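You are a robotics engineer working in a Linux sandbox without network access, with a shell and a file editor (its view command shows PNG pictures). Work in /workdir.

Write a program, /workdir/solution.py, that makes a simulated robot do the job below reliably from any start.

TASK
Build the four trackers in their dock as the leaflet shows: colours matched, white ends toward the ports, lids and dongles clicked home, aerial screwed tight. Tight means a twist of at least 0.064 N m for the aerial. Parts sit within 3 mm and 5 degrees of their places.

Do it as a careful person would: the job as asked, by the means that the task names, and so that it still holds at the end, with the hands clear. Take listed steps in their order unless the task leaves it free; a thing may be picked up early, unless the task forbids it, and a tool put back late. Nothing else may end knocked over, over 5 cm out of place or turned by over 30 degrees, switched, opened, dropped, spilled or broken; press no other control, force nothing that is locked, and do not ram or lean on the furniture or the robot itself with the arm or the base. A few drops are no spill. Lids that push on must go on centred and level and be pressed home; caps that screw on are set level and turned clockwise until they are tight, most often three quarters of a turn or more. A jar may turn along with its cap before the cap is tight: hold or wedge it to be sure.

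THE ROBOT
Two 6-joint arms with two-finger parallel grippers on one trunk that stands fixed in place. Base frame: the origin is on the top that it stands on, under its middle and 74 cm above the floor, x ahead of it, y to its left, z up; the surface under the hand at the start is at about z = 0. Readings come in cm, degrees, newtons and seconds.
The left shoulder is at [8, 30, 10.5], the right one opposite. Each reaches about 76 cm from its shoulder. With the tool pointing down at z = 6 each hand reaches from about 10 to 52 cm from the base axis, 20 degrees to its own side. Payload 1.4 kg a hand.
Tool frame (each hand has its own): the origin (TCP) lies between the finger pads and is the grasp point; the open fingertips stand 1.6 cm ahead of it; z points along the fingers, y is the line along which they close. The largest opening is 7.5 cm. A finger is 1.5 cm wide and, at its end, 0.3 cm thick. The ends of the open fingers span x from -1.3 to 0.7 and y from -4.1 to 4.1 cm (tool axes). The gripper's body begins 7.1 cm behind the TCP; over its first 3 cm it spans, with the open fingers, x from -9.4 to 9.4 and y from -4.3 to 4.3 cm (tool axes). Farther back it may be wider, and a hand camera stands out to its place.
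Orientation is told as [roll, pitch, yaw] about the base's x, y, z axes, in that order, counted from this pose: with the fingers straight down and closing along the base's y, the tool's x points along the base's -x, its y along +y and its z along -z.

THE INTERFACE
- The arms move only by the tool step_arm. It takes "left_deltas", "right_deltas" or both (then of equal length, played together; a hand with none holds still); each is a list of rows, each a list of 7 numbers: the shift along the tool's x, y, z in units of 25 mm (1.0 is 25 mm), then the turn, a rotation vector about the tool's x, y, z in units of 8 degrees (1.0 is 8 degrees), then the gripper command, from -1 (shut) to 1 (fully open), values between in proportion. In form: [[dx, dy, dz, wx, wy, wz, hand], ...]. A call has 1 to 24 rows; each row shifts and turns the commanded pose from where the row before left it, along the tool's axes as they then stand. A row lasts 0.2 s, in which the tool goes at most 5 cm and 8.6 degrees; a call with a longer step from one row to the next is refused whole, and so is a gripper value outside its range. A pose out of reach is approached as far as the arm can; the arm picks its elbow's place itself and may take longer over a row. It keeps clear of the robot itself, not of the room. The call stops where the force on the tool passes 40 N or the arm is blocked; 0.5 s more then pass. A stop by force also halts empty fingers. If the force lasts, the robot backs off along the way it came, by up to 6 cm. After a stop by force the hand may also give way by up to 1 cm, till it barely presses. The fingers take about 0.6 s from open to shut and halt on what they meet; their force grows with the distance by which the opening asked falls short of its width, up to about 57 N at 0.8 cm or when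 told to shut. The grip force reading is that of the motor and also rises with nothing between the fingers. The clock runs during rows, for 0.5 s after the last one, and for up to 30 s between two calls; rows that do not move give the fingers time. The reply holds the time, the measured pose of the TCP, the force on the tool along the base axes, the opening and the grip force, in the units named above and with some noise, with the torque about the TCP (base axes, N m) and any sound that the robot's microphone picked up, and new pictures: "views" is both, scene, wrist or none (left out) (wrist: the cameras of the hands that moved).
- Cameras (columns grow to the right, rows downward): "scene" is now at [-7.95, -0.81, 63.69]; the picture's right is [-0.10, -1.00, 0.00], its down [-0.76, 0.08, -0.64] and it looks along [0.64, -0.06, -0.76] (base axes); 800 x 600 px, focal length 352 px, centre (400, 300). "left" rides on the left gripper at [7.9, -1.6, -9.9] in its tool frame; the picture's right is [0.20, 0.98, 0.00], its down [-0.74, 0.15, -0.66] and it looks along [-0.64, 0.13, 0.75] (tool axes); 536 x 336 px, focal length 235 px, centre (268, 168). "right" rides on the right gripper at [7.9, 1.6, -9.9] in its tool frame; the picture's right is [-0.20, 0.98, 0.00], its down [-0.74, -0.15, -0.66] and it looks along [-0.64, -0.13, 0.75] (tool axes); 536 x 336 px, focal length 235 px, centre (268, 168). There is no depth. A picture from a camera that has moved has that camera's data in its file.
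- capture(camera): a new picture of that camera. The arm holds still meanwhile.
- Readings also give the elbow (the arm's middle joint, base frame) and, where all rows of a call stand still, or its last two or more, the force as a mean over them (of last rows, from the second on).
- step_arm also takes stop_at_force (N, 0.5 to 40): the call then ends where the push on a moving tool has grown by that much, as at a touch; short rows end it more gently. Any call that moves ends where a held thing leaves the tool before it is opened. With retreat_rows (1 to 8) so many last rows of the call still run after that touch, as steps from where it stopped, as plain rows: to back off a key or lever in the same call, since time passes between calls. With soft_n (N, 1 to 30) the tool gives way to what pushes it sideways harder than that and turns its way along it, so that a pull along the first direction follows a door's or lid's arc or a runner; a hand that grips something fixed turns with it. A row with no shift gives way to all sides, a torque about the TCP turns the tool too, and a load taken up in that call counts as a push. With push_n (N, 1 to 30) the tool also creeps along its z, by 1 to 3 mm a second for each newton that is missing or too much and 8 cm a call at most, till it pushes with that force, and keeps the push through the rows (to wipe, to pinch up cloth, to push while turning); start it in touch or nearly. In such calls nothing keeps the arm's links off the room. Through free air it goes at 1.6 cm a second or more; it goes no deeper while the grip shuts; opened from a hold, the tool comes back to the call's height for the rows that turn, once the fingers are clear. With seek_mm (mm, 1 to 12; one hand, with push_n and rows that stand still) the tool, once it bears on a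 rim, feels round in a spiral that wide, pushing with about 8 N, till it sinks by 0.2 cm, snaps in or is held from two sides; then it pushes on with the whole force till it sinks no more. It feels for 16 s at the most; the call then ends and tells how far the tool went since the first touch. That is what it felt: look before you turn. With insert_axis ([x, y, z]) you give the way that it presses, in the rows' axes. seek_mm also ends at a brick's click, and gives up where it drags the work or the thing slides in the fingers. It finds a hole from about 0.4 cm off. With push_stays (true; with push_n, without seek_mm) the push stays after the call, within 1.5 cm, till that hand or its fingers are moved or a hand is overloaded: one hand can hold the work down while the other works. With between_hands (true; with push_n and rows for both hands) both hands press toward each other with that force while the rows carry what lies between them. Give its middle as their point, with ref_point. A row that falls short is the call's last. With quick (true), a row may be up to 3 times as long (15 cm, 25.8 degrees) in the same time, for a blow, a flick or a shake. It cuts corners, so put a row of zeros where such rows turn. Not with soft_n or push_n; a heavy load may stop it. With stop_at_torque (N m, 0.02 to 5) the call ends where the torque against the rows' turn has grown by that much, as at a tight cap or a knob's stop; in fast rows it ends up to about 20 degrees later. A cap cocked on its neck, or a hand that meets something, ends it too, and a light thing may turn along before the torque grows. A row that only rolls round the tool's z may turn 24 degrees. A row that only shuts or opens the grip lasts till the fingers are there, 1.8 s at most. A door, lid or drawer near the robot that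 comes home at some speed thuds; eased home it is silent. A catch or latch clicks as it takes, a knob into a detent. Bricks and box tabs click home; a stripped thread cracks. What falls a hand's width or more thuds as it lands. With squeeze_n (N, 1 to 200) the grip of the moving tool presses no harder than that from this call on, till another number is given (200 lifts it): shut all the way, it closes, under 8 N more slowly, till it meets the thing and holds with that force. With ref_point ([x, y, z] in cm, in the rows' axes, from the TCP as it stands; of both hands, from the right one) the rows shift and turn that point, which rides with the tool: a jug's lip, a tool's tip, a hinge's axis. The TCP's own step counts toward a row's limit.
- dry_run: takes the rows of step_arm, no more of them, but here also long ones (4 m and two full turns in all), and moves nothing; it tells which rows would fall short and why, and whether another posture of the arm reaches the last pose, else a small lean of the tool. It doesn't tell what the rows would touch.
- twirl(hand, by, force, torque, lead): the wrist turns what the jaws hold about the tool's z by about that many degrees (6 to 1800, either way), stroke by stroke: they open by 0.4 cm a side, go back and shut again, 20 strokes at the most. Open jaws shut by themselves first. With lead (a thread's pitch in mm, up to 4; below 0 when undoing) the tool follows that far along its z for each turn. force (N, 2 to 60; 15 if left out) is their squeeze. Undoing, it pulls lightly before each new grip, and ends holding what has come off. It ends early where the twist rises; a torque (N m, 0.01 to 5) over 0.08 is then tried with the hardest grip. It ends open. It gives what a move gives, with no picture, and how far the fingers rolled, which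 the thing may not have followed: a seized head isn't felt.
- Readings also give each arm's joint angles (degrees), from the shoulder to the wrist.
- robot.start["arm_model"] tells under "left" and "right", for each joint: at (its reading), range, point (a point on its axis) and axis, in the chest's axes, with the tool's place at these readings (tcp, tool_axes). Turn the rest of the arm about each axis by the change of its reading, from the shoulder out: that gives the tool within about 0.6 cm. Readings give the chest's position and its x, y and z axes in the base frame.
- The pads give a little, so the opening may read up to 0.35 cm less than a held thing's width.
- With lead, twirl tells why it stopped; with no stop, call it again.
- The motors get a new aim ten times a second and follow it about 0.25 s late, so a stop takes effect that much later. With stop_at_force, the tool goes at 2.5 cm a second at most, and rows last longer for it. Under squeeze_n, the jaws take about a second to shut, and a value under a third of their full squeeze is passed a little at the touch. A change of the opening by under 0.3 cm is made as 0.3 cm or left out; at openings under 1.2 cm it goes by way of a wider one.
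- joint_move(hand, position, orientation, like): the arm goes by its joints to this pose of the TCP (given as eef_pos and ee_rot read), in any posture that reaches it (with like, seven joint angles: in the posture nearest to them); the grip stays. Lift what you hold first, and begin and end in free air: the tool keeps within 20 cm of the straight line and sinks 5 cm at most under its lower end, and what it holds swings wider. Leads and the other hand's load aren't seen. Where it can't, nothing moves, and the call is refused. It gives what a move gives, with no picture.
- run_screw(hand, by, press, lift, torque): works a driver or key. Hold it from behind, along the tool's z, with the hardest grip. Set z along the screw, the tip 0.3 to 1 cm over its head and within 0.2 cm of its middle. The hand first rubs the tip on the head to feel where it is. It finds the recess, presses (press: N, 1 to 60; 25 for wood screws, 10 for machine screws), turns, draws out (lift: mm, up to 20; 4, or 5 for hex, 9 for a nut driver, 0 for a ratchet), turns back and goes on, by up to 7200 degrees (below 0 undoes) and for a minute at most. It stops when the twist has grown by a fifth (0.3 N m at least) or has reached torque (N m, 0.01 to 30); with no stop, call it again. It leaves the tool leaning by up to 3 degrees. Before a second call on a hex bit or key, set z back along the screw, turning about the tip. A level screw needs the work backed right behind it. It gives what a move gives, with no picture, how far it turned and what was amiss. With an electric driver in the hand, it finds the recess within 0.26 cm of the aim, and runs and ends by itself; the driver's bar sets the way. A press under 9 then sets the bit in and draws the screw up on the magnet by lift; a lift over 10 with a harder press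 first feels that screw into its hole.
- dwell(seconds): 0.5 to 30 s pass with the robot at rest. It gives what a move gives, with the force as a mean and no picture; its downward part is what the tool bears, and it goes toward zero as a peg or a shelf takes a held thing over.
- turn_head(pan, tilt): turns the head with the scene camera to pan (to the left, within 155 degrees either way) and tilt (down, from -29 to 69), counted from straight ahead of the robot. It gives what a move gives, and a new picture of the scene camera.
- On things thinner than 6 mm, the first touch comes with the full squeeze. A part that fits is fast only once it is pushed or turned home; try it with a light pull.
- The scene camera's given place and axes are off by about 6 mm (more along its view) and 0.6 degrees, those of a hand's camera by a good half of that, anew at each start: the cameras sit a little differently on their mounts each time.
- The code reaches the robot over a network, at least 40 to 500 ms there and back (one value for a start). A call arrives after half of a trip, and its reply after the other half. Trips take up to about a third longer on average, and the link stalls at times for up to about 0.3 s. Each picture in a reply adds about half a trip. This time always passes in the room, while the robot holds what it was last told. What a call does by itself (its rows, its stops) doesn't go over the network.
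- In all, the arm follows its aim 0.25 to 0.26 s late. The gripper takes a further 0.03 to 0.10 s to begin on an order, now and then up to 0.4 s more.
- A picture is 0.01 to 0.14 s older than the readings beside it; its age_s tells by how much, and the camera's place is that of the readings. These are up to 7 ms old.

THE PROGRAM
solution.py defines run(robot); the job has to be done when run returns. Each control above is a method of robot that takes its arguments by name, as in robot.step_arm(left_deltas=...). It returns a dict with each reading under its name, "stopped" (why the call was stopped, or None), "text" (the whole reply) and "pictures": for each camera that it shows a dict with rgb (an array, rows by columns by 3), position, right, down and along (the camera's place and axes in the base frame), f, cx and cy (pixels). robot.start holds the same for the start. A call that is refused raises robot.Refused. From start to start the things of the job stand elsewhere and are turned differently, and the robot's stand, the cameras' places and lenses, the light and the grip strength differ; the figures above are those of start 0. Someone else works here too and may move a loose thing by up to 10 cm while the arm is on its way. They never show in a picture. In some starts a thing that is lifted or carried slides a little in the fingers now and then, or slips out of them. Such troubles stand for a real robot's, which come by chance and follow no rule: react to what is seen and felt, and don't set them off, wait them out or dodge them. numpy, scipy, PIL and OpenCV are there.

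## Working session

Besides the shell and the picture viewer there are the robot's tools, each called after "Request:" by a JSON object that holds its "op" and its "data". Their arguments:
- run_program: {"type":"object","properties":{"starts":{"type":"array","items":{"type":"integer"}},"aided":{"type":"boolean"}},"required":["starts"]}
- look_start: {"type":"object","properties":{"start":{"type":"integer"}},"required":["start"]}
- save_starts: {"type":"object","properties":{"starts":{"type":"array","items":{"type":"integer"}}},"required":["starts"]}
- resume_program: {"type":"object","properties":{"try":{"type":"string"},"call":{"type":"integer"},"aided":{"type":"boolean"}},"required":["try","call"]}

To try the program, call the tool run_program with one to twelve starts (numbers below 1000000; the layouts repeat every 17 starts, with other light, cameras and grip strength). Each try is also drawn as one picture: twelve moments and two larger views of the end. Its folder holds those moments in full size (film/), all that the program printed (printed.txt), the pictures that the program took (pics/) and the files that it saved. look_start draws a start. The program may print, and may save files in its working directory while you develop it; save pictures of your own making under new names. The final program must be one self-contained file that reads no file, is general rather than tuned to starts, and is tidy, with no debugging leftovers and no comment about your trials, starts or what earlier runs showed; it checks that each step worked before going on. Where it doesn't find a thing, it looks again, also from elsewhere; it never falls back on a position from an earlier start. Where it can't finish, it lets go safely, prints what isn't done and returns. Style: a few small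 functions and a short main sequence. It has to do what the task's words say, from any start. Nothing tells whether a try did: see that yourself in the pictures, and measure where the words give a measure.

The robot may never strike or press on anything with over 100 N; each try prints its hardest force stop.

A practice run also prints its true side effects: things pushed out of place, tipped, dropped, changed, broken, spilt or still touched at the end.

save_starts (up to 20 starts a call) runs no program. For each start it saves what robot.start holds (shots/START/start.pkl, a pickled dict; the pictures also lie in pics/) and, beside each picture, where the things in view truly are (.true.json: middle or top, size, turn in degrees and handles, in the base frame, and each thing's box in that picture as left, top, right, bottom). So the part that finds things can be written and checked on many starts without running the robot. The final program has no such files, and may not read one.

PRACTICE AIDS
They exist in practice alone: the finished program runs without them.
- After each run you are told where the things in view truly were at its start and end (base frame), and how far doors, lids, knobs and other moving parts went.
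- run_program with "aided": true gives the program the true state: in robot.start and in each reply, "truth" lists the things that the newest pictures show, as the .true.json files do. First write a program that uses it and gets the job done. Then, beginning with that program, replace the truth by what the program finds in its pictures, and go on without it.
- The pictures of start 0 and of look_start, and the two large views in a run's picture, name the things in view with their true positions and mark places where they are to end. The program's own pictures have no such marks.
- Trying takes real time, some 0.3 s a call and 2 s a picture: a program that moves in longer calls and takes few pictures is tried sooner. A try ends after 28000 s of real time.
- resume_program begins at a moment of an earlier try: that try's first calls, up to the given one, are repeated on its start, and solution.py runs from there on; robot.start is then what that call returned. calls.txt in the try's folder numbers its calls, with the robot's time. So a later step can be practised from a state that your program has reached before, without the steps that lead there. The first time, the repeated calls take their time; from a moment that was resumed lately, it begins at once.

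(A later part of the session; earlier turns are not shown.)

Request:
{"op": "run_program", "data": {"starts": [4], "aided": true}}

```text
start 4: the program ran to its end; ended at 24 s after 262 calls; force stops 0; side effects: none; picture: runs/041_start4/film.png
truly, at the start (base frame, cm): charging dock middle [31.4, -15.8, 1.8], turned -86.0 degrees; red tracker shell middle [45.7, -11.1, 1.0], turned 82.0 degrees; battery middle [48.7, 25.9, 0.8], turned 35.0 degrees; yellow tracker shell middle [14.9, -3.0, 1.0], turned 108.0 degrees; battery middle [12.0, 17.0, 0.8], turned -39.0 degrees; green tracker shell middle [12.8, -13.1, 1.0], turned 34.0 degrees; battery middle [44.7, -2.4, 0.8], turned -36.0 degrees; blue tracker shell middle [46.1, 6.9, 1.0], turned -33.0 degrees; battery middle [30.0, 13.8, 0.8], turned -119.0 degrees; tracker lid middle [15.9, -22.8, 0.7], turned 65.0 degrees; red dongle middle [22.9, -52.0, 0.6], turned 24.0 degrees; tracker lid middle [27.2, -41.1, 0.7], turned 38.0 degrees; yellow dongle middle [28.6, -53.7, 0.6], turned 95.0 degrees; tracker lid middle [44.7, -32.7, 0.7], turned 80.0 degrees; green dongle middle [16.4, -30.4, 0.6], turned -165.0 degrees; tracker lid middle [45.2, -43.6, 0.7], turned -177.0 degrees
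truly, at the end (base frame, cm): charging dock middle [31.4, -15.8, 1.8], turned -86.0 degrees; red tracker shell middle [45.7, -11.1, 1.0], turned 82.0 degrees; battery middle [48.7, 25.9, 0.8], turned 35.0 degrees; yellow tracker shell middle [14.9, -3.0, 1.0], turned 108.0 degrees; battery middle [12.0, 17.0, 0.8], turned -39.0 degrees; green tracker shell middle [12.8, -13.1, 1.0], turned 34.0 degrees; battery middle [44.7, -2.4, 0.8], turned -36.0 degrees; blue tracker shell middle [46.1, 6.9, 1.0], turned -33.0 degrees; battery middle [30.0, 13.8, 0.8], turned -119.0 degrees; tracker lid middle [15.9, -22.8, 0.7], turned 65.0 degrees; red dongle middle [22.9, -52.0, 0.6], turned 24.0 degrees; tracker lid middle [27.2, -41.1, 0.7], turned 38.0 degrees; yellow dongle middle [28.6, -53.7, 0.6], turned 95.0 degrees; tracker lid middle [44.7, -32.7, 0.7], turned 80.0 degrees; green dongle middle [16.4, -30.4, 0.6], turned -165.0 degrees; tracker lid middle [45.2, -43.6, 0.7], turned -177.0 degrees
257
left hand would fall short: row 22, 23, 24 (row 22: the arm would meet the robot's body; short by 0.3 cm and 0.0 degrees; no clear posture reaches the last pose from here; it does with the tool turned by [-5.0, 14.0, 0.0] degrees about the base axes)
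left hand would fall short: row 23, 24 (row 23: the arm would meet the robot's body; short by 0.4 cm and 0.0 degrees; no clear posture reaches the last pose from here; it does with the tool turned by [-7.0, 13.0, 0.0] degrees about the base axes)
```

```bash
cd /workdir; wc -l src/*.py; ls
```

```text
  181 src/1_geometry.py
  167 src/2_things.py
  353 src/3_vision.py
  194 src/4_arm.py
  217 src/5_cell.py
  198 src/6_plan.py
  324 src/7_work.py
 1634 total
Ts.pkl
__pycache__
aer.pkl
arm.py
bund.py
cal1.pkl
cal9.pkl
dbg.py
dev.py
dev2.py
dev_solution.py
ds.py
e1.py
e2.py
ed.py
ex.py
ex2.py
fake.py
fn.sh
geo.py
kin.py
lay.py
m.py
mk.sh
mont.py
parts.py
pics
prog.py
runs
shots
sm.py
solution.py
src
start0
state1.pkl
t1.py
t2.py
t3.py
t4.py
t5.py
t6.py
t7.py
t8.py
tb.py
tb2.py
tb3.py
tc.py
td1.py
td2.py
td3.py
tg.py
tp1.py
tp2.py
tp3.py
tp4.py
tv1.py
tv2.py
tv3.py
tv4.py
tv5.py
tv6.py
tw1.py
tw2.py
tw3.py
tw4.py
v
vis.py
z1.py
z2.py
z3.py
z4.py
z5.py
z6.py
z7.py
```

```bash
cd /workdir; cat src/1_geometry.py src/2_things.py
```

```text
"""Builds the four trackers in their dock, in the leaflet's order: aerial, shells, batteries, lids, dongles.

Lengths are in cm, angles in degrees, forces in N. Poses are 4x4 matrices in the base frame unless said otherwise.
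"""
from collections import namedtuple
from itertools import product

import cv2
import numpy as np
from scipy.spatial.transform import Rotation

inv, norm = np.linalg.inv, np.linalg.norm
rng = np.random.default_rng(0)


class Trouble(Exception):
    """A step did not work as planned."""


# ---------------------------------------------------------------- Poses

def shift(x=0., y=0., z=0.):
    T = np.eye(4)
    T[:3, 3] = x, y, z
    return T


def turn(axis, degrees):
    c, s = np.cos(np.radians(degrees)), np.sin(np.radians(degrees))
    i, j = {'x': (1, 2), 'y': (2, 0), 'z': (0, 1)}[axis]
    T = np.eye(4)
    T[i, i], T[i, j], T[j, i], T[j, j] = c, -s, s, c
    return T


def frame(origin, y, z):
    """The pose with these y and z axes."""
    T = shift(*origin)
    T[:3, :3] = np.c_[np.cross(y, z), y, z]
    return T


def pose(v):
    """The pose of a shift and a rotation vector (radians)."""
    T = shift(*v[:3])
    T[:3, :3] = cv2.Rodrigues(np.array(v[3:], float))[0]
    return T


def vector(T):
    return np.r_[T[:3, 3], Rotation.from_matrix(T[:3, :3]).as_rotvec()]


def apply(T, points):
    return np.asarray(points) @ T[:3, :3].T + T[:3, 3]


def unit(v):
    return v / np.maximum(norm(v, axis=-1, keepdims=True), 1e-9)


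def yaw_of(T):
    return np.degrees(np.arctan2(T[1, 0], T[0, 0]))


def apart(A, B):
    """Distance and angle between two poses."""
    v = vector(inv(A) @ B)
    return norm(v[:3]), np.degrees(norm(v[3:]))


def about(point, R):
    return shift(*point) @ R @ shift(*-np.asarray(point, float))


def grid(*axes):
    return np.array(list(product(*axes)), float)


CORNERS = grid(*[(-1, 1)] * 3)


# ---------------------------------------------------------------- The robot's build

SIDE = {'left': 1, 'right': -1}
UPPER, FORE, BEND = 26.4, np.hypot(24.5, 6), np.degrees(np.arctan2(6, 24.5))
LIMITS = np.array([[-140, -88, BEND + 8, -88, 10, -118], [165, 118, 175, 88, 170, 118]])
STIFFNESS = np.array([80, 80, 80, 10, 10, 10.])  # N m per radian
FRICTION = np.array([.24, .55, .35, .27, .4, .35])  # how far each joint trails its command
PARK = np.array([0, -25, 76, 65, 90, 0.])
DOWN, TIP, PAD = turn('y', 180), shift(0, 0, 1.55), shift(0, 0, 1.2)
MOUNT = {'left': shift(7.93, -1.655, -9.91) @ turn('x', -10) @ turn('y', -40) @ turn('z', 74.56),
         'right': shift(7.91, 1.655, -9.97) @ turn('x', 10) @ turn('y', -40) @ turn('z', 105.3)}
# A finger's corners in the tool frame, with y counted from its pad.
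FINGER = np.array([[.69, .01, 1.547], [.619, .296, 1.481], [.642, .751, -1.172], [.649, 3.061, -6.719],
                   [-.61, -.024, 1.459], [-8.391, .381, -6.885], [.92, .3, -6.7]])


def links(side, q):
    """The frames of the six joints and of the tool."""
    frames = [shift(6, 30 * side, 10.5) @ turn('z', -side * q[0])]
    for offset, axis, angle in (((2, 0, 0), 'y', q[1]), ((0, 0, UPPER), 'y', q[2]), ((-6, 0, 24.5), 'y', q[3]),
                                ((0, 0, 7.4), 'x', side * (90 - q[4])), ((0, 0, 0), 'z', -side * q[5])):
        step = turn(axis, angle)
        step[:3, 3] = offset
        frames.append(frames[-1] @ step)
    return frames + [frames[-1] @ shift(4.4, 0, 16.63)]


def joints(side, T):
    """The joint angles that give this tool pose; out of reach they break LIMITS."""
    wrist = apply(T, [-4.4, 0, -16.63]) - [6, 30 * side, 10.5]
    swing = np.degrees(np.arctan2(wrist[1], wrist[0]))
    L = turn('z', -swing) @ T
    pitch, lean = np.degrees(np.arctan2(L[0, 2], L[2, 2])) % 360, -np.degrees(np.arcsin(np.clip(L[1, 2], -1, 1)))
    r = np.hypot(*wrist[:2]) - 2 - 7.4 * np.sin(np.radians(pitch))
    z = wrist[2] - 7.4 * np.cos(np.radians(pitch))
    bend = np.arccos(np.clip((r * r + z * z - UPPER ** 2 - FORE ** 2) / (2 * UPPER * FORE), -1, 1))
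    shoulder = np.degrees(np.arctan2(r, z) - np.arctan2(FORE * np.sin(bend), UPPER + FORE * np.cos(bend)))
    elbow = np.degrees(bend) + BEND
    roll = yaw_of(turn('x', -lean) @ turn('y', -pitch) @ L)
    return np.array([-side * swing, shoulder, elbow, pitch - shoulder - elbow, 90 - side * lean, -side * roll])


def slack(q):
    """How far a posture is from the joints' limits, and from having the wrist over the base."""
    radius = 2 + np.sin(np.radians(np.cumsum(q[1:4]) - [0, BEND, 0])) @ [UPPER, FORE, 7.4]
    return min((q - LIMITS[0]).min(), (LIMITS[1] - q).min(), 3 * (radius - 4))


def wind_up(side, q, force, point):
    """How far the soft joints must be commanded beyond q to exert a force at a point."""
    F = links(side, q)
    axes = np.array([-side * F[0][:3, 2], F[1][:3, 1], F[2][:3, 1], F[3][:3, 1], -side * F[4][:3, 0], -side * F[5][:3, 2]])
    levers = (point - np.array([f[:3, 3] for f in F[:6]])) / 100
    return np.degrees((axes * np.cross(levers, force)).sum(1) / STIFFNESS)


def hand_balls(name):
    """Balls (x, y, z, radius, direction in which they open) that stand for a shut hand."""
    balls = []
    for z in (1.45, .7, -.2, -1.2, -2.2, -3.1, -4, -4.9, -5.8, -6.7, -9):
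        back, thick = np.interp(-z, [-1.5, 3.1, 4.9], [-.6, -4.9, -8.4]), np.interp(-z, [-1.5, 1.17, 6.7], [.3, .75, 3.06])
        r = np.interp(-z, [-1.5, 7], [.1, .45])
        for x, y, s in product(np.linspace(back + r, .7 - r, 3 + int(-back / 1.4)), np.linspace(r, thick - r, 2 + (z < -3)), (1, -1)):
            balls.append([x, s * y, z, r, s])
    balls += [[*p, .5, 0] for p in grid(np.linspace(-9.4, 1, 7), np.linspace(-4.3, 4.3, 6), [-7.2])]
    balls += [[*p, .5, 0] for p in grid([-9.4, -4.2, 1], [-4.3, 0, 4.3], [-10])]
    camera = apply(MOUNT[name], [0, 0, -1])
    balls += [[*p, 1.2, 0] for p in np.linspace([-2, 0, -11], camera, 7)] + [[*camera, 2.5, 0]]
    return np.array(balls + [[-4.4, 0, z, 3.8, 0] for z in (-12, -15, -18)])


def block(T, half, radius=0.):
    """An obstacle: a box, grown by a radius."""
    return np.r_[T[:3, :3].ravel(), T[:3, 3], half, radius]


def capsule(a, b, radius):
    a, b = np.array(a, float), np.array(b, float)
    z = unit(b - a)
    return block(frame((a + b) / 2, unit(np.cross(z, [.6, .8, .01])), z), [0, 0, norm(b - a) / 2], radius)


def distances(points, blocks):
    """From each point to each obstacle, as an array of obstacles by points."""
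    local = (points - blocks[:, None, 9:12]) @ blocks[:, :9].reshape(-1, 3, 3)
    return norm(np.maximum(abs(local) - blocks[:, None, 12:15], 0), axis=2) - blocks[:, 15:]


def outline(obstacle):
    """Points whose hull holds an obstacle."""
    corners = CORNERS * obstacle[12:15] @ obstacle[:9].reshape(3, 3).T + obstacle[9:12]
    return (corners[:, None] + obstacle[15] * unit(grid(*[(-1, 0, 1)] * 3))).reshape(-1, 3)


FOOT = {name: capsule([6, 30 * side, 0], [6, 30 * side, 10.5], 6.7) for name, side in SIDE.items()}
STAND = [capsule([0, 0, 4], [-16, 0, 58], 4.4), capsule([0, 0, 0], [0, 0, 4], 6.2),
         *(block(shift(6, 30 * side, .4), [3.8, 10.2, .5]) for side in (1, -1))]


# ---------------------------------------------------------------- What the things look like

class Prism:
    """An upright prism with rounded corners: 'solid', a 'hole' in those before it, or 'paint' on them."""

    def __init__(self, kind, colour, centre, half, z0, z1, corner=0.):
        self.kind, self.colour = kind, np.array(colour, float)
        steps = np.linspace(0, np.pi / 2, 6 if corner > .35 else 3)
        angles = (np.arange(4)[:, None] * np.pi / 2 + steps).ravel()
        signs = np.repeat([[1, 1], [-1, 1], [-1, -1], [1, -1]], len(steps), 0)
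        ring = centre + signs * (np.array(half) - corner) + corner * np.c_[np.cos(angles), np.sin(angles)]
        ring = ring[norm(ring - np.roll(ring, 1, 0), axis=1) > 1e-6]
        after = np.roll(ring, -1, 0)
        out = unit((after - ring)[:, ::-1] * [1, -1])
        self.normals = np.vstack([np.c_[out, np.zeros(len(out))], [0, 0, 1], [0, 0, -1]])
        self.offsets = np.r_[(out * ring).sum(1), z1, -z0]
        self.lines = [(np.r_[a, z1], np.r_[b, z1]) for a, b in zip(ring, after)]
        if kind != 'paint':
            self.lines += [(np.r_[a, z0], np.r_[b, z0]) for a, b in zip(ring, after)]
            self.lines += [(np.r_[a, z0], np.r_[a, z1]) for a in ring]

    def span(self, eye, rays):
        """Where rays enter and leave the prism."""
        slope = rays @ self.normals.T
        t = (self.offsets - self.normals @ eye) / np.where(abs(slope) < 1e-9, 1e-9, slope)
        return np.where(slope < 0, t, -1e9).max(1), np.where(slope < 0, 1e9, t).min(1)


class Model:
    def __init__(self, half, *prisms):
        self.half, self.prisms = np.array(half), prisms
        samples = []
        for a, b in (line for prism in prisms for line in prism.lines):
            length = norm(b - a)
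            n = int(min(length / .22 + .5, 6 + length))
            samples += [(a + (i + .5) / n * (b - a), (b - a) / length) for i in range(n)]
        self.points, self.tangents = np.array(samples).transpose(1, 0, 2)

    def cast(self, T, eye, rays):
        """The depth and the colour that rays meet."""
        eye, rays = apply(inv(T), eye), rays @ T[:3, :3]
        depth, colour = np.full(len(rays), 1e6), np.ones((len(rays), 3))
        for prism in self.prisms:
            enter, leave = prism.span(eye, rays)
            if prism.kind == 'solid':
                hit = (0 < enter) & (enter < np.minimum(leave, depth))
            else:
                hit = (enter <= depth + 1e-3) & (depth - 1e-3 <= leave)
            depth[hit] = {'solid': enter, 'hole': leave, 'paint': depth}[prism.kind][hit]
            colour[hit] = prism.colour
        return depth, colour


def paint(colour, centre, half, z, corner=0.):
    return Prism('paint', colour, centre, half, z - .01, z, corner)


def rod(colour, radius, z0, z1):
    return Prism('solid', colour, (0, 0), (radius, radius), z0, z1, radius)


# Colours are relative to the table's.
HUES = {'red': (.78, .2, .2), 'yellow': (1.02, .8, .19), 'green': (.19, .6, .31), 'blue': (.2, .35, .84)}
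WHITE, GREY, BLACK, WOOD = (1.06, 1.08, 1.14), (.62, .68, .78), (.19, .2, .22), (.78, .57, .35)
BAYS = {'red': -10.5, 'yellow': -3.5, 'green': 3.5, 'blue': 10.5}
DOCK_TOP, BAY_Y, PORT_Y = 2.5, -2.2, 4.4


def dock_model():
    """The dock's origin is the middle of its top."""
    prisms = [Prism('solid', GREY, (0, 0), (14.46, 6.485), -DOCK_TOP, 0, .5)]
    for colour, x in BAYS.items():
        prisms += [paint(HUES[colour], (x + s * 1.425, PORT_Y), (.37, 1.195), 0) for s in (-1, 1)]
        prisms += [paint(HUES[colour], (x, -5.9), (2.19, .39), 0), paint(WHITE, (x, 1.345), (.815, .267), 0),
                   Prism('hole', BLACK, (x, PORT_Y), (.625, .254), -1, 0)]
    return Model((14.46, 6.485, DOCK_TOP), *prisms)


def part_model(kind, colour):
    """A part's origin is the middle of its box; white ends are toward +y, a dongle's plug toward -z."""
    hue = np.array(HUES.get(colour, BLACK))
    if kind == 'shell':
        return Model((2.18, 2.99, .925), Prism('solid', hue, (0, 0), (2.18, 2.99), -.925, .565, .3),
                     Prism('solid', hue, (0, 0), (1.83, 2.66), .565, .925, .2),
                     Prism('hole', hue * .6, (0, -.2), (1.555, 2.07), 0, .925),
                     paint(WHITE, (0, 2.265), (1.225, .3), .925), paint((.12, .29, .18), (0, -.2), (1.19, 1.7), 0))
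    if kind == 'battery':
        return Model((1.48, 1.98, .785), Prism('solid', (.26, .27, .3), (0, -.44), (1.48, 1.54), -.785, .785),
                     Prism('solid', WHITE, (0, 1.54), (1.48, .44), -.785, .785),
                     paint((.42, .43, .46), (0, -.4), (1.05, .8), .785))
    if kind == 'lid':
        return Model((2.18, 2.98, .705), Prism('solid', BLACK, (0, 0), (2.18, 2.98), -.705, .705, .3),
                     paint((.33, .35, .41), (0, 0), (1.12, 1.12), .705, 1.12), paint(WHITE, (0, 0), (.33, .33), .705, .33))
    if kind == 'dongle':
        return Model((.89, .59, 2.2), Prism('solid', hue, (0, 0), (.88, .58), -.98, 2.08, .2),
                     Prism('solid', hue, (0, 0), (.76, .46), -1.1, 2.2, .14),
                     Prism('solid', (.62, .64, .68), (0, 0), (.59, .21), -2.2, -1.1))
    if kind == 'aerial':
        return Model((.76, .76, 4.25), rod((.62, .42, .12), .79, -4.25, -3.25), rod(BLACK, .75, -3.25, .35),
                     rod(BLACK, .5, .35, 2.25), rod(BLACK, .44, 2.25, 4.1))
    return Model((4.65, 7.2, .9), Prism('solid', WOOD, (-2.85, 0), (1.8, 7.2), -.9, .9),
                 Prism('solid', WOOD, (1.8, 0), (2.85, 2), -.9, -.4),
                 *(Prism('hole', BLACK, (-2.85, y), (.65, .28), 0, .9) for y in (-5.4, -1.8, 1.8, 5.4)))


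DOCK = dock_model()
STOCK = {('rack', None): 1, ('aerial', None): 1, ('lid', None): 4, ('battery', None): 4,
         **{(kind, colour): 1 for kind in ('shell', 'dongle') for colour in HUES}}
MODELS = {name: part_model(*name) for name in STOCK}
AERIAL, SOCKET = ('aerial', None), shift(2.65, 0, 3.95)  # where it stands in the rack
Seat = namedtuple('Seat', [
    'y', 'z',  # the part's place in the dock
    'rest', 'rim',  # how far over its place it rests unpressed, and first meets a rim
    'corner',  # the corner of its foot that finds the rim; below zero, from outside
    'grip', 'spare',  # how far over its foot the fingertips go, and how far they open to let go
    'push', 'turns'])  # the least push that clicks it home, and the turns that leave it the same
SEATS = {'aerial': Seat(PORT_Y, 4.25, .28, 1, (0, 0), 2, 2, 0, range(0, 360, 45)),
         'shell': Seat(BAY_Y, .425, 0, .5, (2.18, 2.99), .8, .7, 0, [0]),
         'battery': Seat(BAY_Y - .2, 1.285, 0, .85, (1.48, 1.98), 1, .7, 0, [0]),
         'lid': Seat(BAY_Y, 1.8, .1, .3, (-1.9, -2.7), .5, .7, 22, [0, 180]),
         'dongle': Seat(PORT_Y, 1.3, .55, .9, (.6, .22), 3.5, .35, 16, [0, 180])}
# The leaflet's board (origin: the middle of its foot; y runs up it): patches of ink and of blank paper.
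BOARD = turn('x', 60)
INK = np.vstack([grid(np.linspace(-18.5, .5, 8), [28.5]), grid([-17.5, -15, -12.5, 3, 5, 7, 13, 15, 17], [18.7]),
                 grid([-17.5, -15, -12.5, 3, 5.5, 8, 13, 15.5, 18], [5.9])])
PAPER = np.vstack([grid([5, 9, 13, 17], [28.5]), grid([-17, -13, -7, -3, 3, 7, 13, 17], [1.8, 14.6]),
                   grid([-17, -13, -7, -3, 3, 7, 13, 17], [22.8]), grid([3, 7, 13, 17], [10])])


def place_of(kind, colour):
    """Where a part belongs, in the dock's frame."""
    return shift(BAYS.get(colour, 0), SEATS[kind].y, SEATS[kind].z)


def twins(kind):
    """Turns of a part that a picture hardly tells apart."""
    if kind == 'battery':
        return [about([0, -.44, 0], turn('z', yaw)) for yaw in (0, 90, 180, 270)]
    return [np.eye(4)] + {'dongle': [about([0, 0, .55], DOWN)], 'shell': [turn('z', 180)]}.get(kind, [])


class Thing:
    def __init__(self, name, T, quality=1.):
        self.name, self.kind, self.model, self.T, self.quality = name, name[0], MODELS[name], T, quality
        self.visited = False

    def overlaps(self, other):
        same_sort = (self.kind == 'rack') == (other.kind == 'rack')
        return same_sort and norm(self.T[:2, 3] - other.T[:2, 3]) < .85 * (self.model.half[0] + other.model.half[0])

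    def blocks(self):
        T = self.T
        if self.kind == 'aerial':
            return [block(T @ shift(0, 0, -1.9), [0, 0, 1.9], .78), block(T @ shift(0, 0, 2), [0, 0, 1.8], .46)]
        if self.kind == 'rack':
            return [block(T @ shift(-2.85), [1.8, 7.2, .9]), block(T @ shift(1.8, 0, -.65), [2.85, 2, .25])]
        return [block(T, self.model.half)]


def resting_poses(name):
    """The ways in which a thing may lie on the table, before it is turned about the vertical; the usual one first."""
    half = MODELS[name].half
    upright, on_side = shift(z=half[2]), shift(z=half[0]) @ turn('y', 90)
    return {'dongle': [shift(z=half[1]) @ turn('x', 90), on_side, upright], 'aerial': [shift(z=.6) @ upright, on_side],
            'rack': [upright]}.get(name[0], [upright, upright @ DOWN, on_side, on_side @ DOWN])
```

```bash
cd /workdir; cat src/3_vision.py
```

```text
# ---------------------------------------------------------------- Fitting a model to a picture

def tone(rgb):
    """Colour with its brightness played down, so that shading counts for less than paint."""
    return rgb - .6 * rgb.mean(-1, keepdims=True)


def tint(rgb):
    """Colour as saturation plus a little log brightness; the table's is zero."""
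    light = rgb.mean(-1, keepdims=True)
    return (rgb - light) / (light + .12) + .25 * np.log(light + .05)


def sample(image, uv):
    flat = uv.reshape(-1, uv.shape[-2], 2).astype(np.float32)
    return cv2.remap(image, flat, None, cv2.INTER_LINEAR).reshape(uv.shape[:-1] + image.shape[2:])


class Shot:
    """A picture, balanced on the table's colour, with its camera's pose and a mask of what the robot leaves free."""

    def __init__(self, picture, camera, hidden=()):
        self.camera, self.T = camera, camera()
        self.f, self.centre = picture['f'], np.array([picture['cx'], picture['cy']]) - .5
        rgb = picture['rgb'].astype(np.float32)
        self.free = np.zeros(rgb.shape[:2], np.float32)
        self.free[3:-3, 3:-3] = 1
        self.free = self.without(hidden)
        few = rgb[::4, ::4][self.free[::4, ::4] > 0]
        pale = few[few.min(1) >= min(.74, np.median(few.min(1) / (few.max(1) + 1))) * few.max(1)]
        self.rgb = rgb / np.median(pale[pale.sum(1) >= np.percentile(pale.sum(1), 55)], 0)
        self.tone = tone(self.rgb)

    def pixels(self, points):
        p = apply(inv(self.T), points)
        return p[..., :2] / np.maximum(p[..., 2:], .5) * self.f + self.centre

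    def rays(self, uv):
        return unit(np.c_[(uv - self.centre) / self.f, np.ones(len(uv))]) @ self.T[:3, :3].T

    def shows(self, points):
        """The share of these points that is in view."""
        return np.mean(sample(self.free, self.pixels(points)[None])[0] * (apply(inv(self.T), points)[:, 2] > 1))

    def without(self, bodies):
        """The free mask, less the hulls of these sets of points."""
        free = self.free.copy()
        for points in bodies:
            points = points[apply(inv(self.T), points)[:, 2] > .5]
            if len(points):
                hull = cv2.convexHull(self.pixels(points).round().astype(np.int32))
                cv2.fillConvexPoly(free, hull, 0)
                cv2.polylines(free, [hull], True, 0, 5)
        return free


def render(scene, eye, rays):
    depth, colour = np.full(len(rays), 1e5), np.ones((len(rays), 3))
    for model, T in scene:
        d, c = model.cast(T, eye, rays)
        colour[d < depth], depth = c[d < depth], np.minimum(d, depth)
    return depth, colour


def expected_edges(shot, model, T, others):
    """The model's points that should show as edges, their normals in the picture, and the steps in tone there."""
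    eye, points = shot.T[:3, 3], apply(T, model.points)
    uv = shot.pixels(points)
    keep = sample(shot.free, uv[None])[0] > .99
    uv, points = uv[keep], points[keep]
    across = unit(shot.pixels(points + .01 * model.tangents[keep] @ T[:3, :3].T) - uv)[:, ::-1] * [1, -1]
    offsets = np.array([-1.4, -.05, .05, 1.4])[:, None, None]
    depth, colour = render([(model, T), *others], eye, shot.rays((uv + offsets * across).reshape(-1, 2)))
    depth, colour = depth.reshape(4, len(uv)), tone(colour).reshape(4, len(uv), 3)
    step = colour[2] - colour[1]
    size = norm(step, axis=1)
    good = ((abs(depth[1:3].min(0) - norm(points - eye, axis=1)) < .08) & (size > .19)
            & (norm(colour[3] - colour[0] - step, axis=1) < .3 * size))
    return points[good], across[good], step[good]


def find_edges(shot, uv, across, step, reach):
    """Looks across each expected edge for its step; gives where that lies, and whether it was found."""
    s = np.arange(-reach - 1.25, reach + 1.26, .25)
    line = uv[:, None] + s[:, None] * across[:, None]
    profile = sum(sample(shot.tone, line + k * across[:, None, ::-1] * [1, -1]) for k in (-1, 0, 1)) / 3
    change, s, size = profile[:, 8:] - profile[:, :-8], s[4:-4], norm(step, axis=1)
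    rise = (change * unit(step)[:, None]).sum(2)
    merit = np.minimum(rise, size[:, None]) + .1 * rise - .5 * np.sqrt(np.maximum((change ** 2).sum(2) - rise ** 2, 0))
    peak = (rise[:, 1:-1] >= rise[:, 2:]) & (rise[:, 1:-1] > rise[:, :-2]) & (sample(shot.free, line)[:, 5:-5] > .99)
    k, i = np.arange(len(uv)), np.where(peak, merit[:, 1:-1] * (1 - .4 * (s[1:-1] / reach) ** 2), -1).argmax(1) + 1
    window = np.clip(i[:, None] + np.arange(-4, 5), 0, len(s) - 1)
    weight = np.maximum(rise[k[:, None], window] - .6 * rise[k, i][:, None], 1e-9)
    offset = (weight * s[window]).sum(1) / weight.sum(1)
    return uv + offset[:, None] * across, peak[k, i - 1] & (merit[k, i] > .02 + .12 * size)


def doubt(*spread):
    """The covariance of a pose that may be off by so many cm along, and so many degrees about, its axes."""
    return np.diag(np.r_[spread[:3], np.radians(spread[3:])] ** 2)


def sweep(shot, edges, pivot, covariance):
    """Tries many random moves about a pivot, ever finer; gives the pivot's pose that meets the edges best."""
    points, across, step = (a[::1 + len(a) // 150] for a in edges)
    points, root, best = apply(inv(pivot), points), np.linalg.cholesky(covariance), np.zeros(6)
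    for scale, gap, count in ((1.2, 3.5, 2000), (.35, 2.2, 700), (.12, 1.5, 300)):
        draws = np.vstack([best, best + scale * rng.normal(size=(count, 6))])
        moves = draws @ root.T
        moved = points @ Rotation.from_rotvec(moves[:, 3:]).as_matrix().transpose(0, 2, 1) + moves[:, None, :3]
        uv = shot.pixels(apply(pivot, moved))
        change = sample(shot.tone, uv + gap * across) - sample(shot.tone, uv - gap * across)
        merit = np.maximum(1 - norm(change - .85 * step, axis=2) / norm(step, axis=1), 0) * sample(shot.free, uv)
        best = draws[(merit.mean(1) - .002 * (draws ** 2).sum(1)).argmax()]
    return pivot @ pose(root @ best)


def fit(shot, edges_at, T, covariance, pivot=None):
    """Fits a pose near T to the edges in a picture. The covariance is that of the pivot, a frame fixed to it.

    Gives the pose, the share of edges that agree, and the information about the pivot's pose.
    """
    prior = shift(*T[:3, 3]) if pivot is None else pivot
    pivot, offset, firmness = prior, inv(prior) @ T, inv(covariance)
    for reach in (0, 3.5, 2, 1.5):
        edges = edges_at(pivot @ offset)
        if len(edges[0]) < 6:
            return T, 0., np.zeros((6, 6))
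        if not reach:
            pivot = sweep(shot, edges, pivot, covariance)
            continue
        points, across = apply(inv(pivot), edges[0]), edges[1]
        target, found = find_edges(shot, shot.pixels(edges[0]), across, edges[2], reach)
        for scale in np.geomspace(reach / 2, max(.4, reach / 6), 5):
            to_camera = inv(shot.T) @ pivot
            p = apply(to_camera, points)
            miss = ((shot.pixels(apply(pivot, points)) - target) * across).sum(1)
            pull = np.c_[across, -(across * p[:, :2]).sum(1) / p[:, 2]] * shot.f / p[:, 2:] @ to_camera[:3, :3]
            J = np.c_[pull, np.cross(points, pull)]
            weight = found / (1 + (miss / scale) ** 2) ** 2 / (2 * scale) ** 2
            information = J.T * weight @ J
            gradient = J.T @ (weight * miss) + firmness @ vector(inv(prior) @ pivot)
            pivot = pivot @ pose(-np.linalg.solve(information + firmness, gradient))
    return pivot @ offset, np.mean(found & (abs(miss) < .8)), information


def fit_model(shot, model, T, covariance, others=(), pivot=None):
    return fit(shot, lambda T: expected_edges(shot, model, T, others), T, covariance, pivot)


def resemblance(seen, colour, strictness=1):
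    """From 1 down to 0. Pale colours are told by their tinge, since a shadow changes their brightness."""
    light = np.array([seen.mean(), colour.mean()]) + .1
    tinge = (np.array([seen, colour]) + .1) / light[:, None] - 1
    off = strictness * norm(tinge[0] - tinge[1]) / (.03 + .04 / light[1] + .4 * norm(tinge[1]))
    return 1 / (1 + off ** 2 + (np.log(light[0] / light[1]) / .6) ** 2)


def likeness(shot, model, T):
    """How well the colours of a model's upper faces agree with the picture; small marks count for more than their area."""
    above, eye = T[:3, 3] + [0, 0, 1000], shot.T[:3, 3]
    rays = unit(grid(*[np.linspace(-1, 1, 41) * norm(model.half)] * 2, [-1000]))
    depth, colour = model.cast(T, above, rays)
    patches = np.float32(colour.sum(1) * (depth < 1e5)).reshape(41, 41)
    inner = (cv2.morphologyEx(patches, cv2.MORPH_GRADIENT, np.ones((3, 3))).ravel() == 0) & (depth < 1e5)
    points, colour = above + rays[inner] * depth[inner, None], colour[inner]
    uv = shot.pixels(points)[None]
    free = sample(shot.free, uv)[0] > .99
    shown = free & (abs(model.cast(T, eye, unit(points - eye))[0] - norm(points - eye, axis=1)) < .05)
    seen, patches = sample(shot.rgb, uv)[0], [shown & (colour == c).all(1) for c in np.unique(colour[shown], axis=0)]
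    marks = [resemblance(np.median(seen[patch], 0), colour[patch][0]) for patch in patches]
    return np.average(marks, weights=np.sqrt(np.sum(patches, 1))) * min(1, .3 + free.mean()) if marks else 0.


def merits(shot, model, poses):
    """How well each of several poses explains the patches of a picture in which they differ."""
    corners = np.vstack([shot.pixels(apply(T, CORNERS * model.half)) for T in poses])
    uv = grid(*np.linspace(corners.min(0) - 5, corners.max(0) + 5, 60).T)
    uv, area = uv[sample(shot.free, uv[None])[0] > .99], np.prod(uv[61] - uv[0])
    seen, merit = sample(shot.rgb, uv[None])[0] if len(uv) else np.zeros((0, 3)), np.zeros(len(poses))
    colours = np.stack([model.cast(T, shot.T[:3, 3], shot.rays(uv))[1] for T in poses], 1)
    bare = (colours == 1).all((1, 2)) & (seen.min(1) > .75 * seen.max(1))
    table = np.median(seen[bare], 0) if bare.any() else 1
    for patch in np.unique(colours, axis=0):
        here = seen[(colours == patch).all((1, 2))]
        marks = [resemblance(np.median(here, 0) / table, colour, 2.2) for colour in patch]
        merit += np.log(marks) * len(here) / (len(here) + 40 / area)
    return merit


def recognise(shot, name, T, covariance, others=()):
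    """Fits a thing near T, and finds out which way round it lies."""
    model = MODELS[name]
    T, agreed, _ = fit_model(shot, model, T, covariance, others)
    poses = [T @ twin for twin in twins(name[0])]
    merit = merits(shot, model, poses) if agreed and len(poses) > 1 else [0]
    if max(merit) > merit[0] + .15:
        T, agreed, _ = fit_model(shot, model, poses[np.argmax(merit)], doubt(.15, .15, .12, .7, .7, 3), others)
    return Thing(name, T, np.sqrt(agreed) * likeness(shot, model, T))


def camera_mount(picture, name):
    """The hand camera's pose on the tool, from the outline of the open fingers."""
    shot = Shot(picture, shift)
    lines = [(1, 2, .1, .9, 8), (2, 3, .1, .55, 8), (4, 0, .3, .7, 3), (5, 4, .4, .94, 12), (0, 1, .5, .5, 1)]
    points, tangents = np.array([((FINGER[a] + t * (FINGER[b] - FINGER[a]) + [0, 3.75, 0]) * [1, s, 1],
                                  (FINGER[b] - FINGER[a]) * [s, 1, s])
                                 for s in (-1, 1) for a, b, *span in lines for t in np.linspace(*span)]).transpose(1, 0, 2)

    def edges_at(T):
        across = unit(shot.pixels(apply(T, points + .01 * tangents)) - shot.pixels(apply(T, points)))[:, ::-1] * [1, -1]
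        return apply(T, points), across, np.full((len(points), 3), .25)
    T, quality, _ = fit(shot, edges_at, inv(MOUNT[name]), doubt(.2, .2, .45, .18, .18, .18), np.eye(4))
    return inv(T), quality


# ---------------------------------------------------------------- Finding things anywhere in a picture

CELL = .2
PLAN = np.stack(np.meshgrid(np.arange(-26, 82, CELL), np.arange(-86, 86, CELL), [0.], indexing='ij'), -1)[:, :, 0]
PALETTE = {**HUES, 'wood': WOOD, 'dark': (.3, .3, .33), 'table': (1, 1, 1), 'shade': (.72, .72, .72), 'tan': (1, .88, .7)}
BARE = list(PALETTE).index('table')  # this colour and those after it are the table's


class PlanView:
    """A picture laid flat on a level plane, with each cell named after the nearest colour of the palette."""

    def __init__(self, shot, height, hidden=(), region=True):
        self.shot, self.points = shot, PLAN + [0, 0, height]
        uv, ahead = shot.pixels(self.points), (self.points - shot.T[:3, 3]) @ shot.T[:3, 2] > 1
        self.free = (sample(shot.without(hidden), uv) > .99) & ahead & region
        self.tint, self.label = np.zeros(PLAN.shape, np.float32), np.full(PLAN.shape[:2], -1)
        self.tint[self.free] = seen = tint(sample(shot.rgb, uv)[self.free])
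        shades = tint(np.array(list(PALETTE.values())))
        self.label[self.free] = ((shades ** 2).sum(1) - 2 * seen @ shades.T).argmin(1)

    def blobs(self, colour, least, most):
        """The cells of each patch of a colour whose area lies between these bounds."""
        mask = cv2.morphologyEx(np.uint8(self.label == list(PALETTE).index(colour)), cv2.MORPH_OPEN, np.ones((2, 2)))
        _, index, stats, _ = cv2.connectedComponentsWithStats(cv2.morphologyEx(mask, cv2.MORPH_CLOSE, np.ones((3, 3))))
        return [np.argwhere(index[i:i + h, j:j + w] == n) + [i, j]
                for n, (j, i, w, h, area) in enumerate(stats) if n and least < area * CELL ** 2 < most]

    def draw(self, model, T, border=1):
        """How a model would show: the first cell of its window, which cells it covers, and their tints."""
        eye, corners = self.shot.T[:3, 3], apply(T, CORNERS * model.half)
        flat = eye + (corners - eye) * ((self.points[0, 0, 2] - eye[2]) / np.minimum(corners[:, 2:] - eye[2], -3))
        cells = np.clip((flat - PLAN[0, 0])[:, :2] / CELL, border, np.array(PLAN.shape[:2]) - border - 2).astype(int)
        first, last = cells.min(0) - border, cells.max(0) + border + 2
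        points = self.points[first[0]:last[0], first[1]:last[1]]
        depth, colour = model.cast(T, eye, unit(points.reshape(-1, 3) - eye))
        covered = (depth < 1e5).reshape(points.shape[:2])
        return first, covered, tint(colour * .9).reshape(points.shape) * covered[..., None]

    def window(self, first, size):
        return slice(first[0], first[0] + size[0]), slice(first[1], first[1] + size[1])

    def background(self, window):
        bare = self.tint[window][self.label[window] >= BARE]
        return np.median(bare, 0) if len(bare) else np.zeros(3)

    def match(self, model, T, cells):
        """Slides a model over a patch: gives how much of the picture it explains at best, and its pose there."""
        first, covered, tints = self.draw(model, T)
        play = np.maximum((np.ptp(cells, axis=0) - covered.shape) // 2, 0) + 9
        start = np.maximum(first - play, 0)
        window = self.window(start, covered.shape + 2 * play)
        picture = np.dstack([self.tint[window] - self.background(window), np.ones_like(self.free[window])])
        template = np.dstack([2 * tints, -(tints ** 2).sum(2)])
        gain = cv2.matchTemplate(np.float32(picture * self.free[window][..., None]), np.float32(template), cv2.TM_CCORR)
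        best = np.unravel_index(gain.argmax(), gain.shape)
        return gain.max(), shift(*(start + best - first) * CELL) @ T

    def erase(self, model, T):
        first, covered, _ = self.draw(model, T, 3)
        window, near = self.window(first, covered.shape), cv2.dilate(np.uint8(covered), np.ones((5, 5))) > 0
        self.free[window][near], self.label[window][near] = False, -1


def explain(view, cells, names, tumbled):
    """The thing, out of these, that explains a patch best."""
    eye, middle = view.shot.T[:3, 3], view.points[tuple(cells.T)].mean(0)
    found = []
    for name in names:
        for unusual, rest in enumerate(resting_poses(name)[:None if tumbled else 1]):
            place = eye + (middle - eye) * (rest[2, 3] - eye[2]) / (middle[2] - eye[2])
            yaws = range(0, {'rack': 360, 'aerial': 1 if rest[2, 2] > .9 else 360}.get(name[0], 180), 18)
            tries = [view.match(MODELS[name], shift(*place[:2]) @ turn('z', yaw) @ rest, cells) for yaw in yaws]
            found.append((*max(tries, key=lambda t: t[0]), name, unusual))
    best = max(gain for gain, *_ in found)
    things = [(recognise(view.shot, name, T, doubt(.25, .25, .12, .7, .7, 5)), unusual)
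              for gain, T, name, unusual in found if gain > .85 * best]
    return max(things, key=lambda pair: pair[0].quality - .15 * bool(pair[1]), default=[None])[0]


def find_things(view, known=(), tumbled=False):
    """The loose things on the table, other than the known ones."""
    for thing in known:
        view.erase(thing.model, thing.T)
    searches = [('wood', 12, 110, [('rack', None)])]
    searches += [(colour, 7, 60, [('shell', colour), ('dongle', colour)]) for colour in HUES]
    searches += [('dark', 4, 110, [('lid', None), ('battery', None), ('aerial', None)])] * 2
    searches += [(colour, 1.5, 14, [('dongle', colour)]) for colour in HUES]
    things, tried = [], set()
    for colour, least, most, names in searches:
        for cells in view.blobs(colour, least, most):
            if (key := (*cells[0], len(cells))) not in tried and view.free[tuple(cells.T)].mean() > .6:
                tried.add(key)
                thing = explain(view, cells, names, tumbled)
                if thing and thing.quality > .45:
                    things.append(thing)
                    view.erase(thing.model, thing.T)
    return things


def find_dock(shot):
    """Takes each coloured patch for one of the dock's marks, at every heading. Gives a pose and its merit."""
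    view = PlanView(shot, DOCK_TOP)
    marks = {colour: [(x, -5.9), (x - 1.425, PORT_Y), (x + 1.425, PORT_Y)] for colour, x in BAYS.items()}
    probes = [(p, HUES[colour]) for colour in BAYS for p in marks[colour] + [(BAYS[colour] + s, -5.9) for s in (-1.4, 1.4)]]
    probes += [(p, GREY) for p in product((-13.6, -7, 0, 7, 13.6), (-5.7, 2))]
    points, wanted = np.array([p for p, _ in probes]), tint(np.array([c for _, c in probes]))
    turns = np.array([turn('z', yaw)[:2, :2].T for yaw in np.arange(0, 360, 1.5)])
    best = np.eye(4), 0.
    for colour in BAYS:
        for cells, mark in product(view.blobs(colour, .6, 8), marks[colour]):
            middle = PLAN[tuple(cells.T)].mean(0)[:2]
            seen = sample(view.tint, (((points - mark) @ turns + middle - PLAN[0, 0, :2]) / CELL)[..., ::-1])
            merit = np.exp(-(norm(seen - wanted, axis=2) / .4) ** 2).mean(1)
            if merit.max() > best[1]:
                best = shift(*middle, DOCK_TOP) @ turn('z', 1.5 * merit.argmax()) @ shift(*-np.array(mark)), merit.max()
    return best


def find_leaflet(shot):
    """Searches for the leaflet's pattern of ink. Gives the pose of its foot (y points away) and its merit."""
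    light = cv2.GaussianBlur(np.log(shot.rgb.mean(2) + .1), (0, 0), 2.5)
    points = apply(BOARD, np.pad(np.vstack([INK, PAPER]), ((0, 0), (0, 1))))
    pattern = unit(np.r_[np.full(len(INK), -1 / len(INK)), np.full(len(PAPER), 1 / len(PAPER))])
    tries = grid(np.arange(14, 68, 1.5), np.arange(-48, 48, 1.5), np.arange(-156, -23, 4))
    for step in (.5, .15, 0):
        merit = np.zeros(len(tries))
        for yaw in np.unique(tries[:, 2]):
            these = tries[:, 2] == yaw
            uv = shot.pixels(apply(turn('z', yaw), points) + (tries[these] * [1, 1, 0])[:, None])
            seen, free = sample(light, uv), sample(shot.free, uv)
            seen = (seen - (seen * free).sum(1, keepdims=True) / (free.sum(1, keepdims=True) + 1e-6)) * free
            merit[these] = seen @ pattern / np.hypot(norm(seen, axis=1), .4)
        best = tries[merit.argmax()]
        tries = best + grid(*[range(-5, 6)] * 3) * [step, step, 2.5 * step]
    return shift(*best[:2]) @ turn('z', best[2]), merit.max()
```

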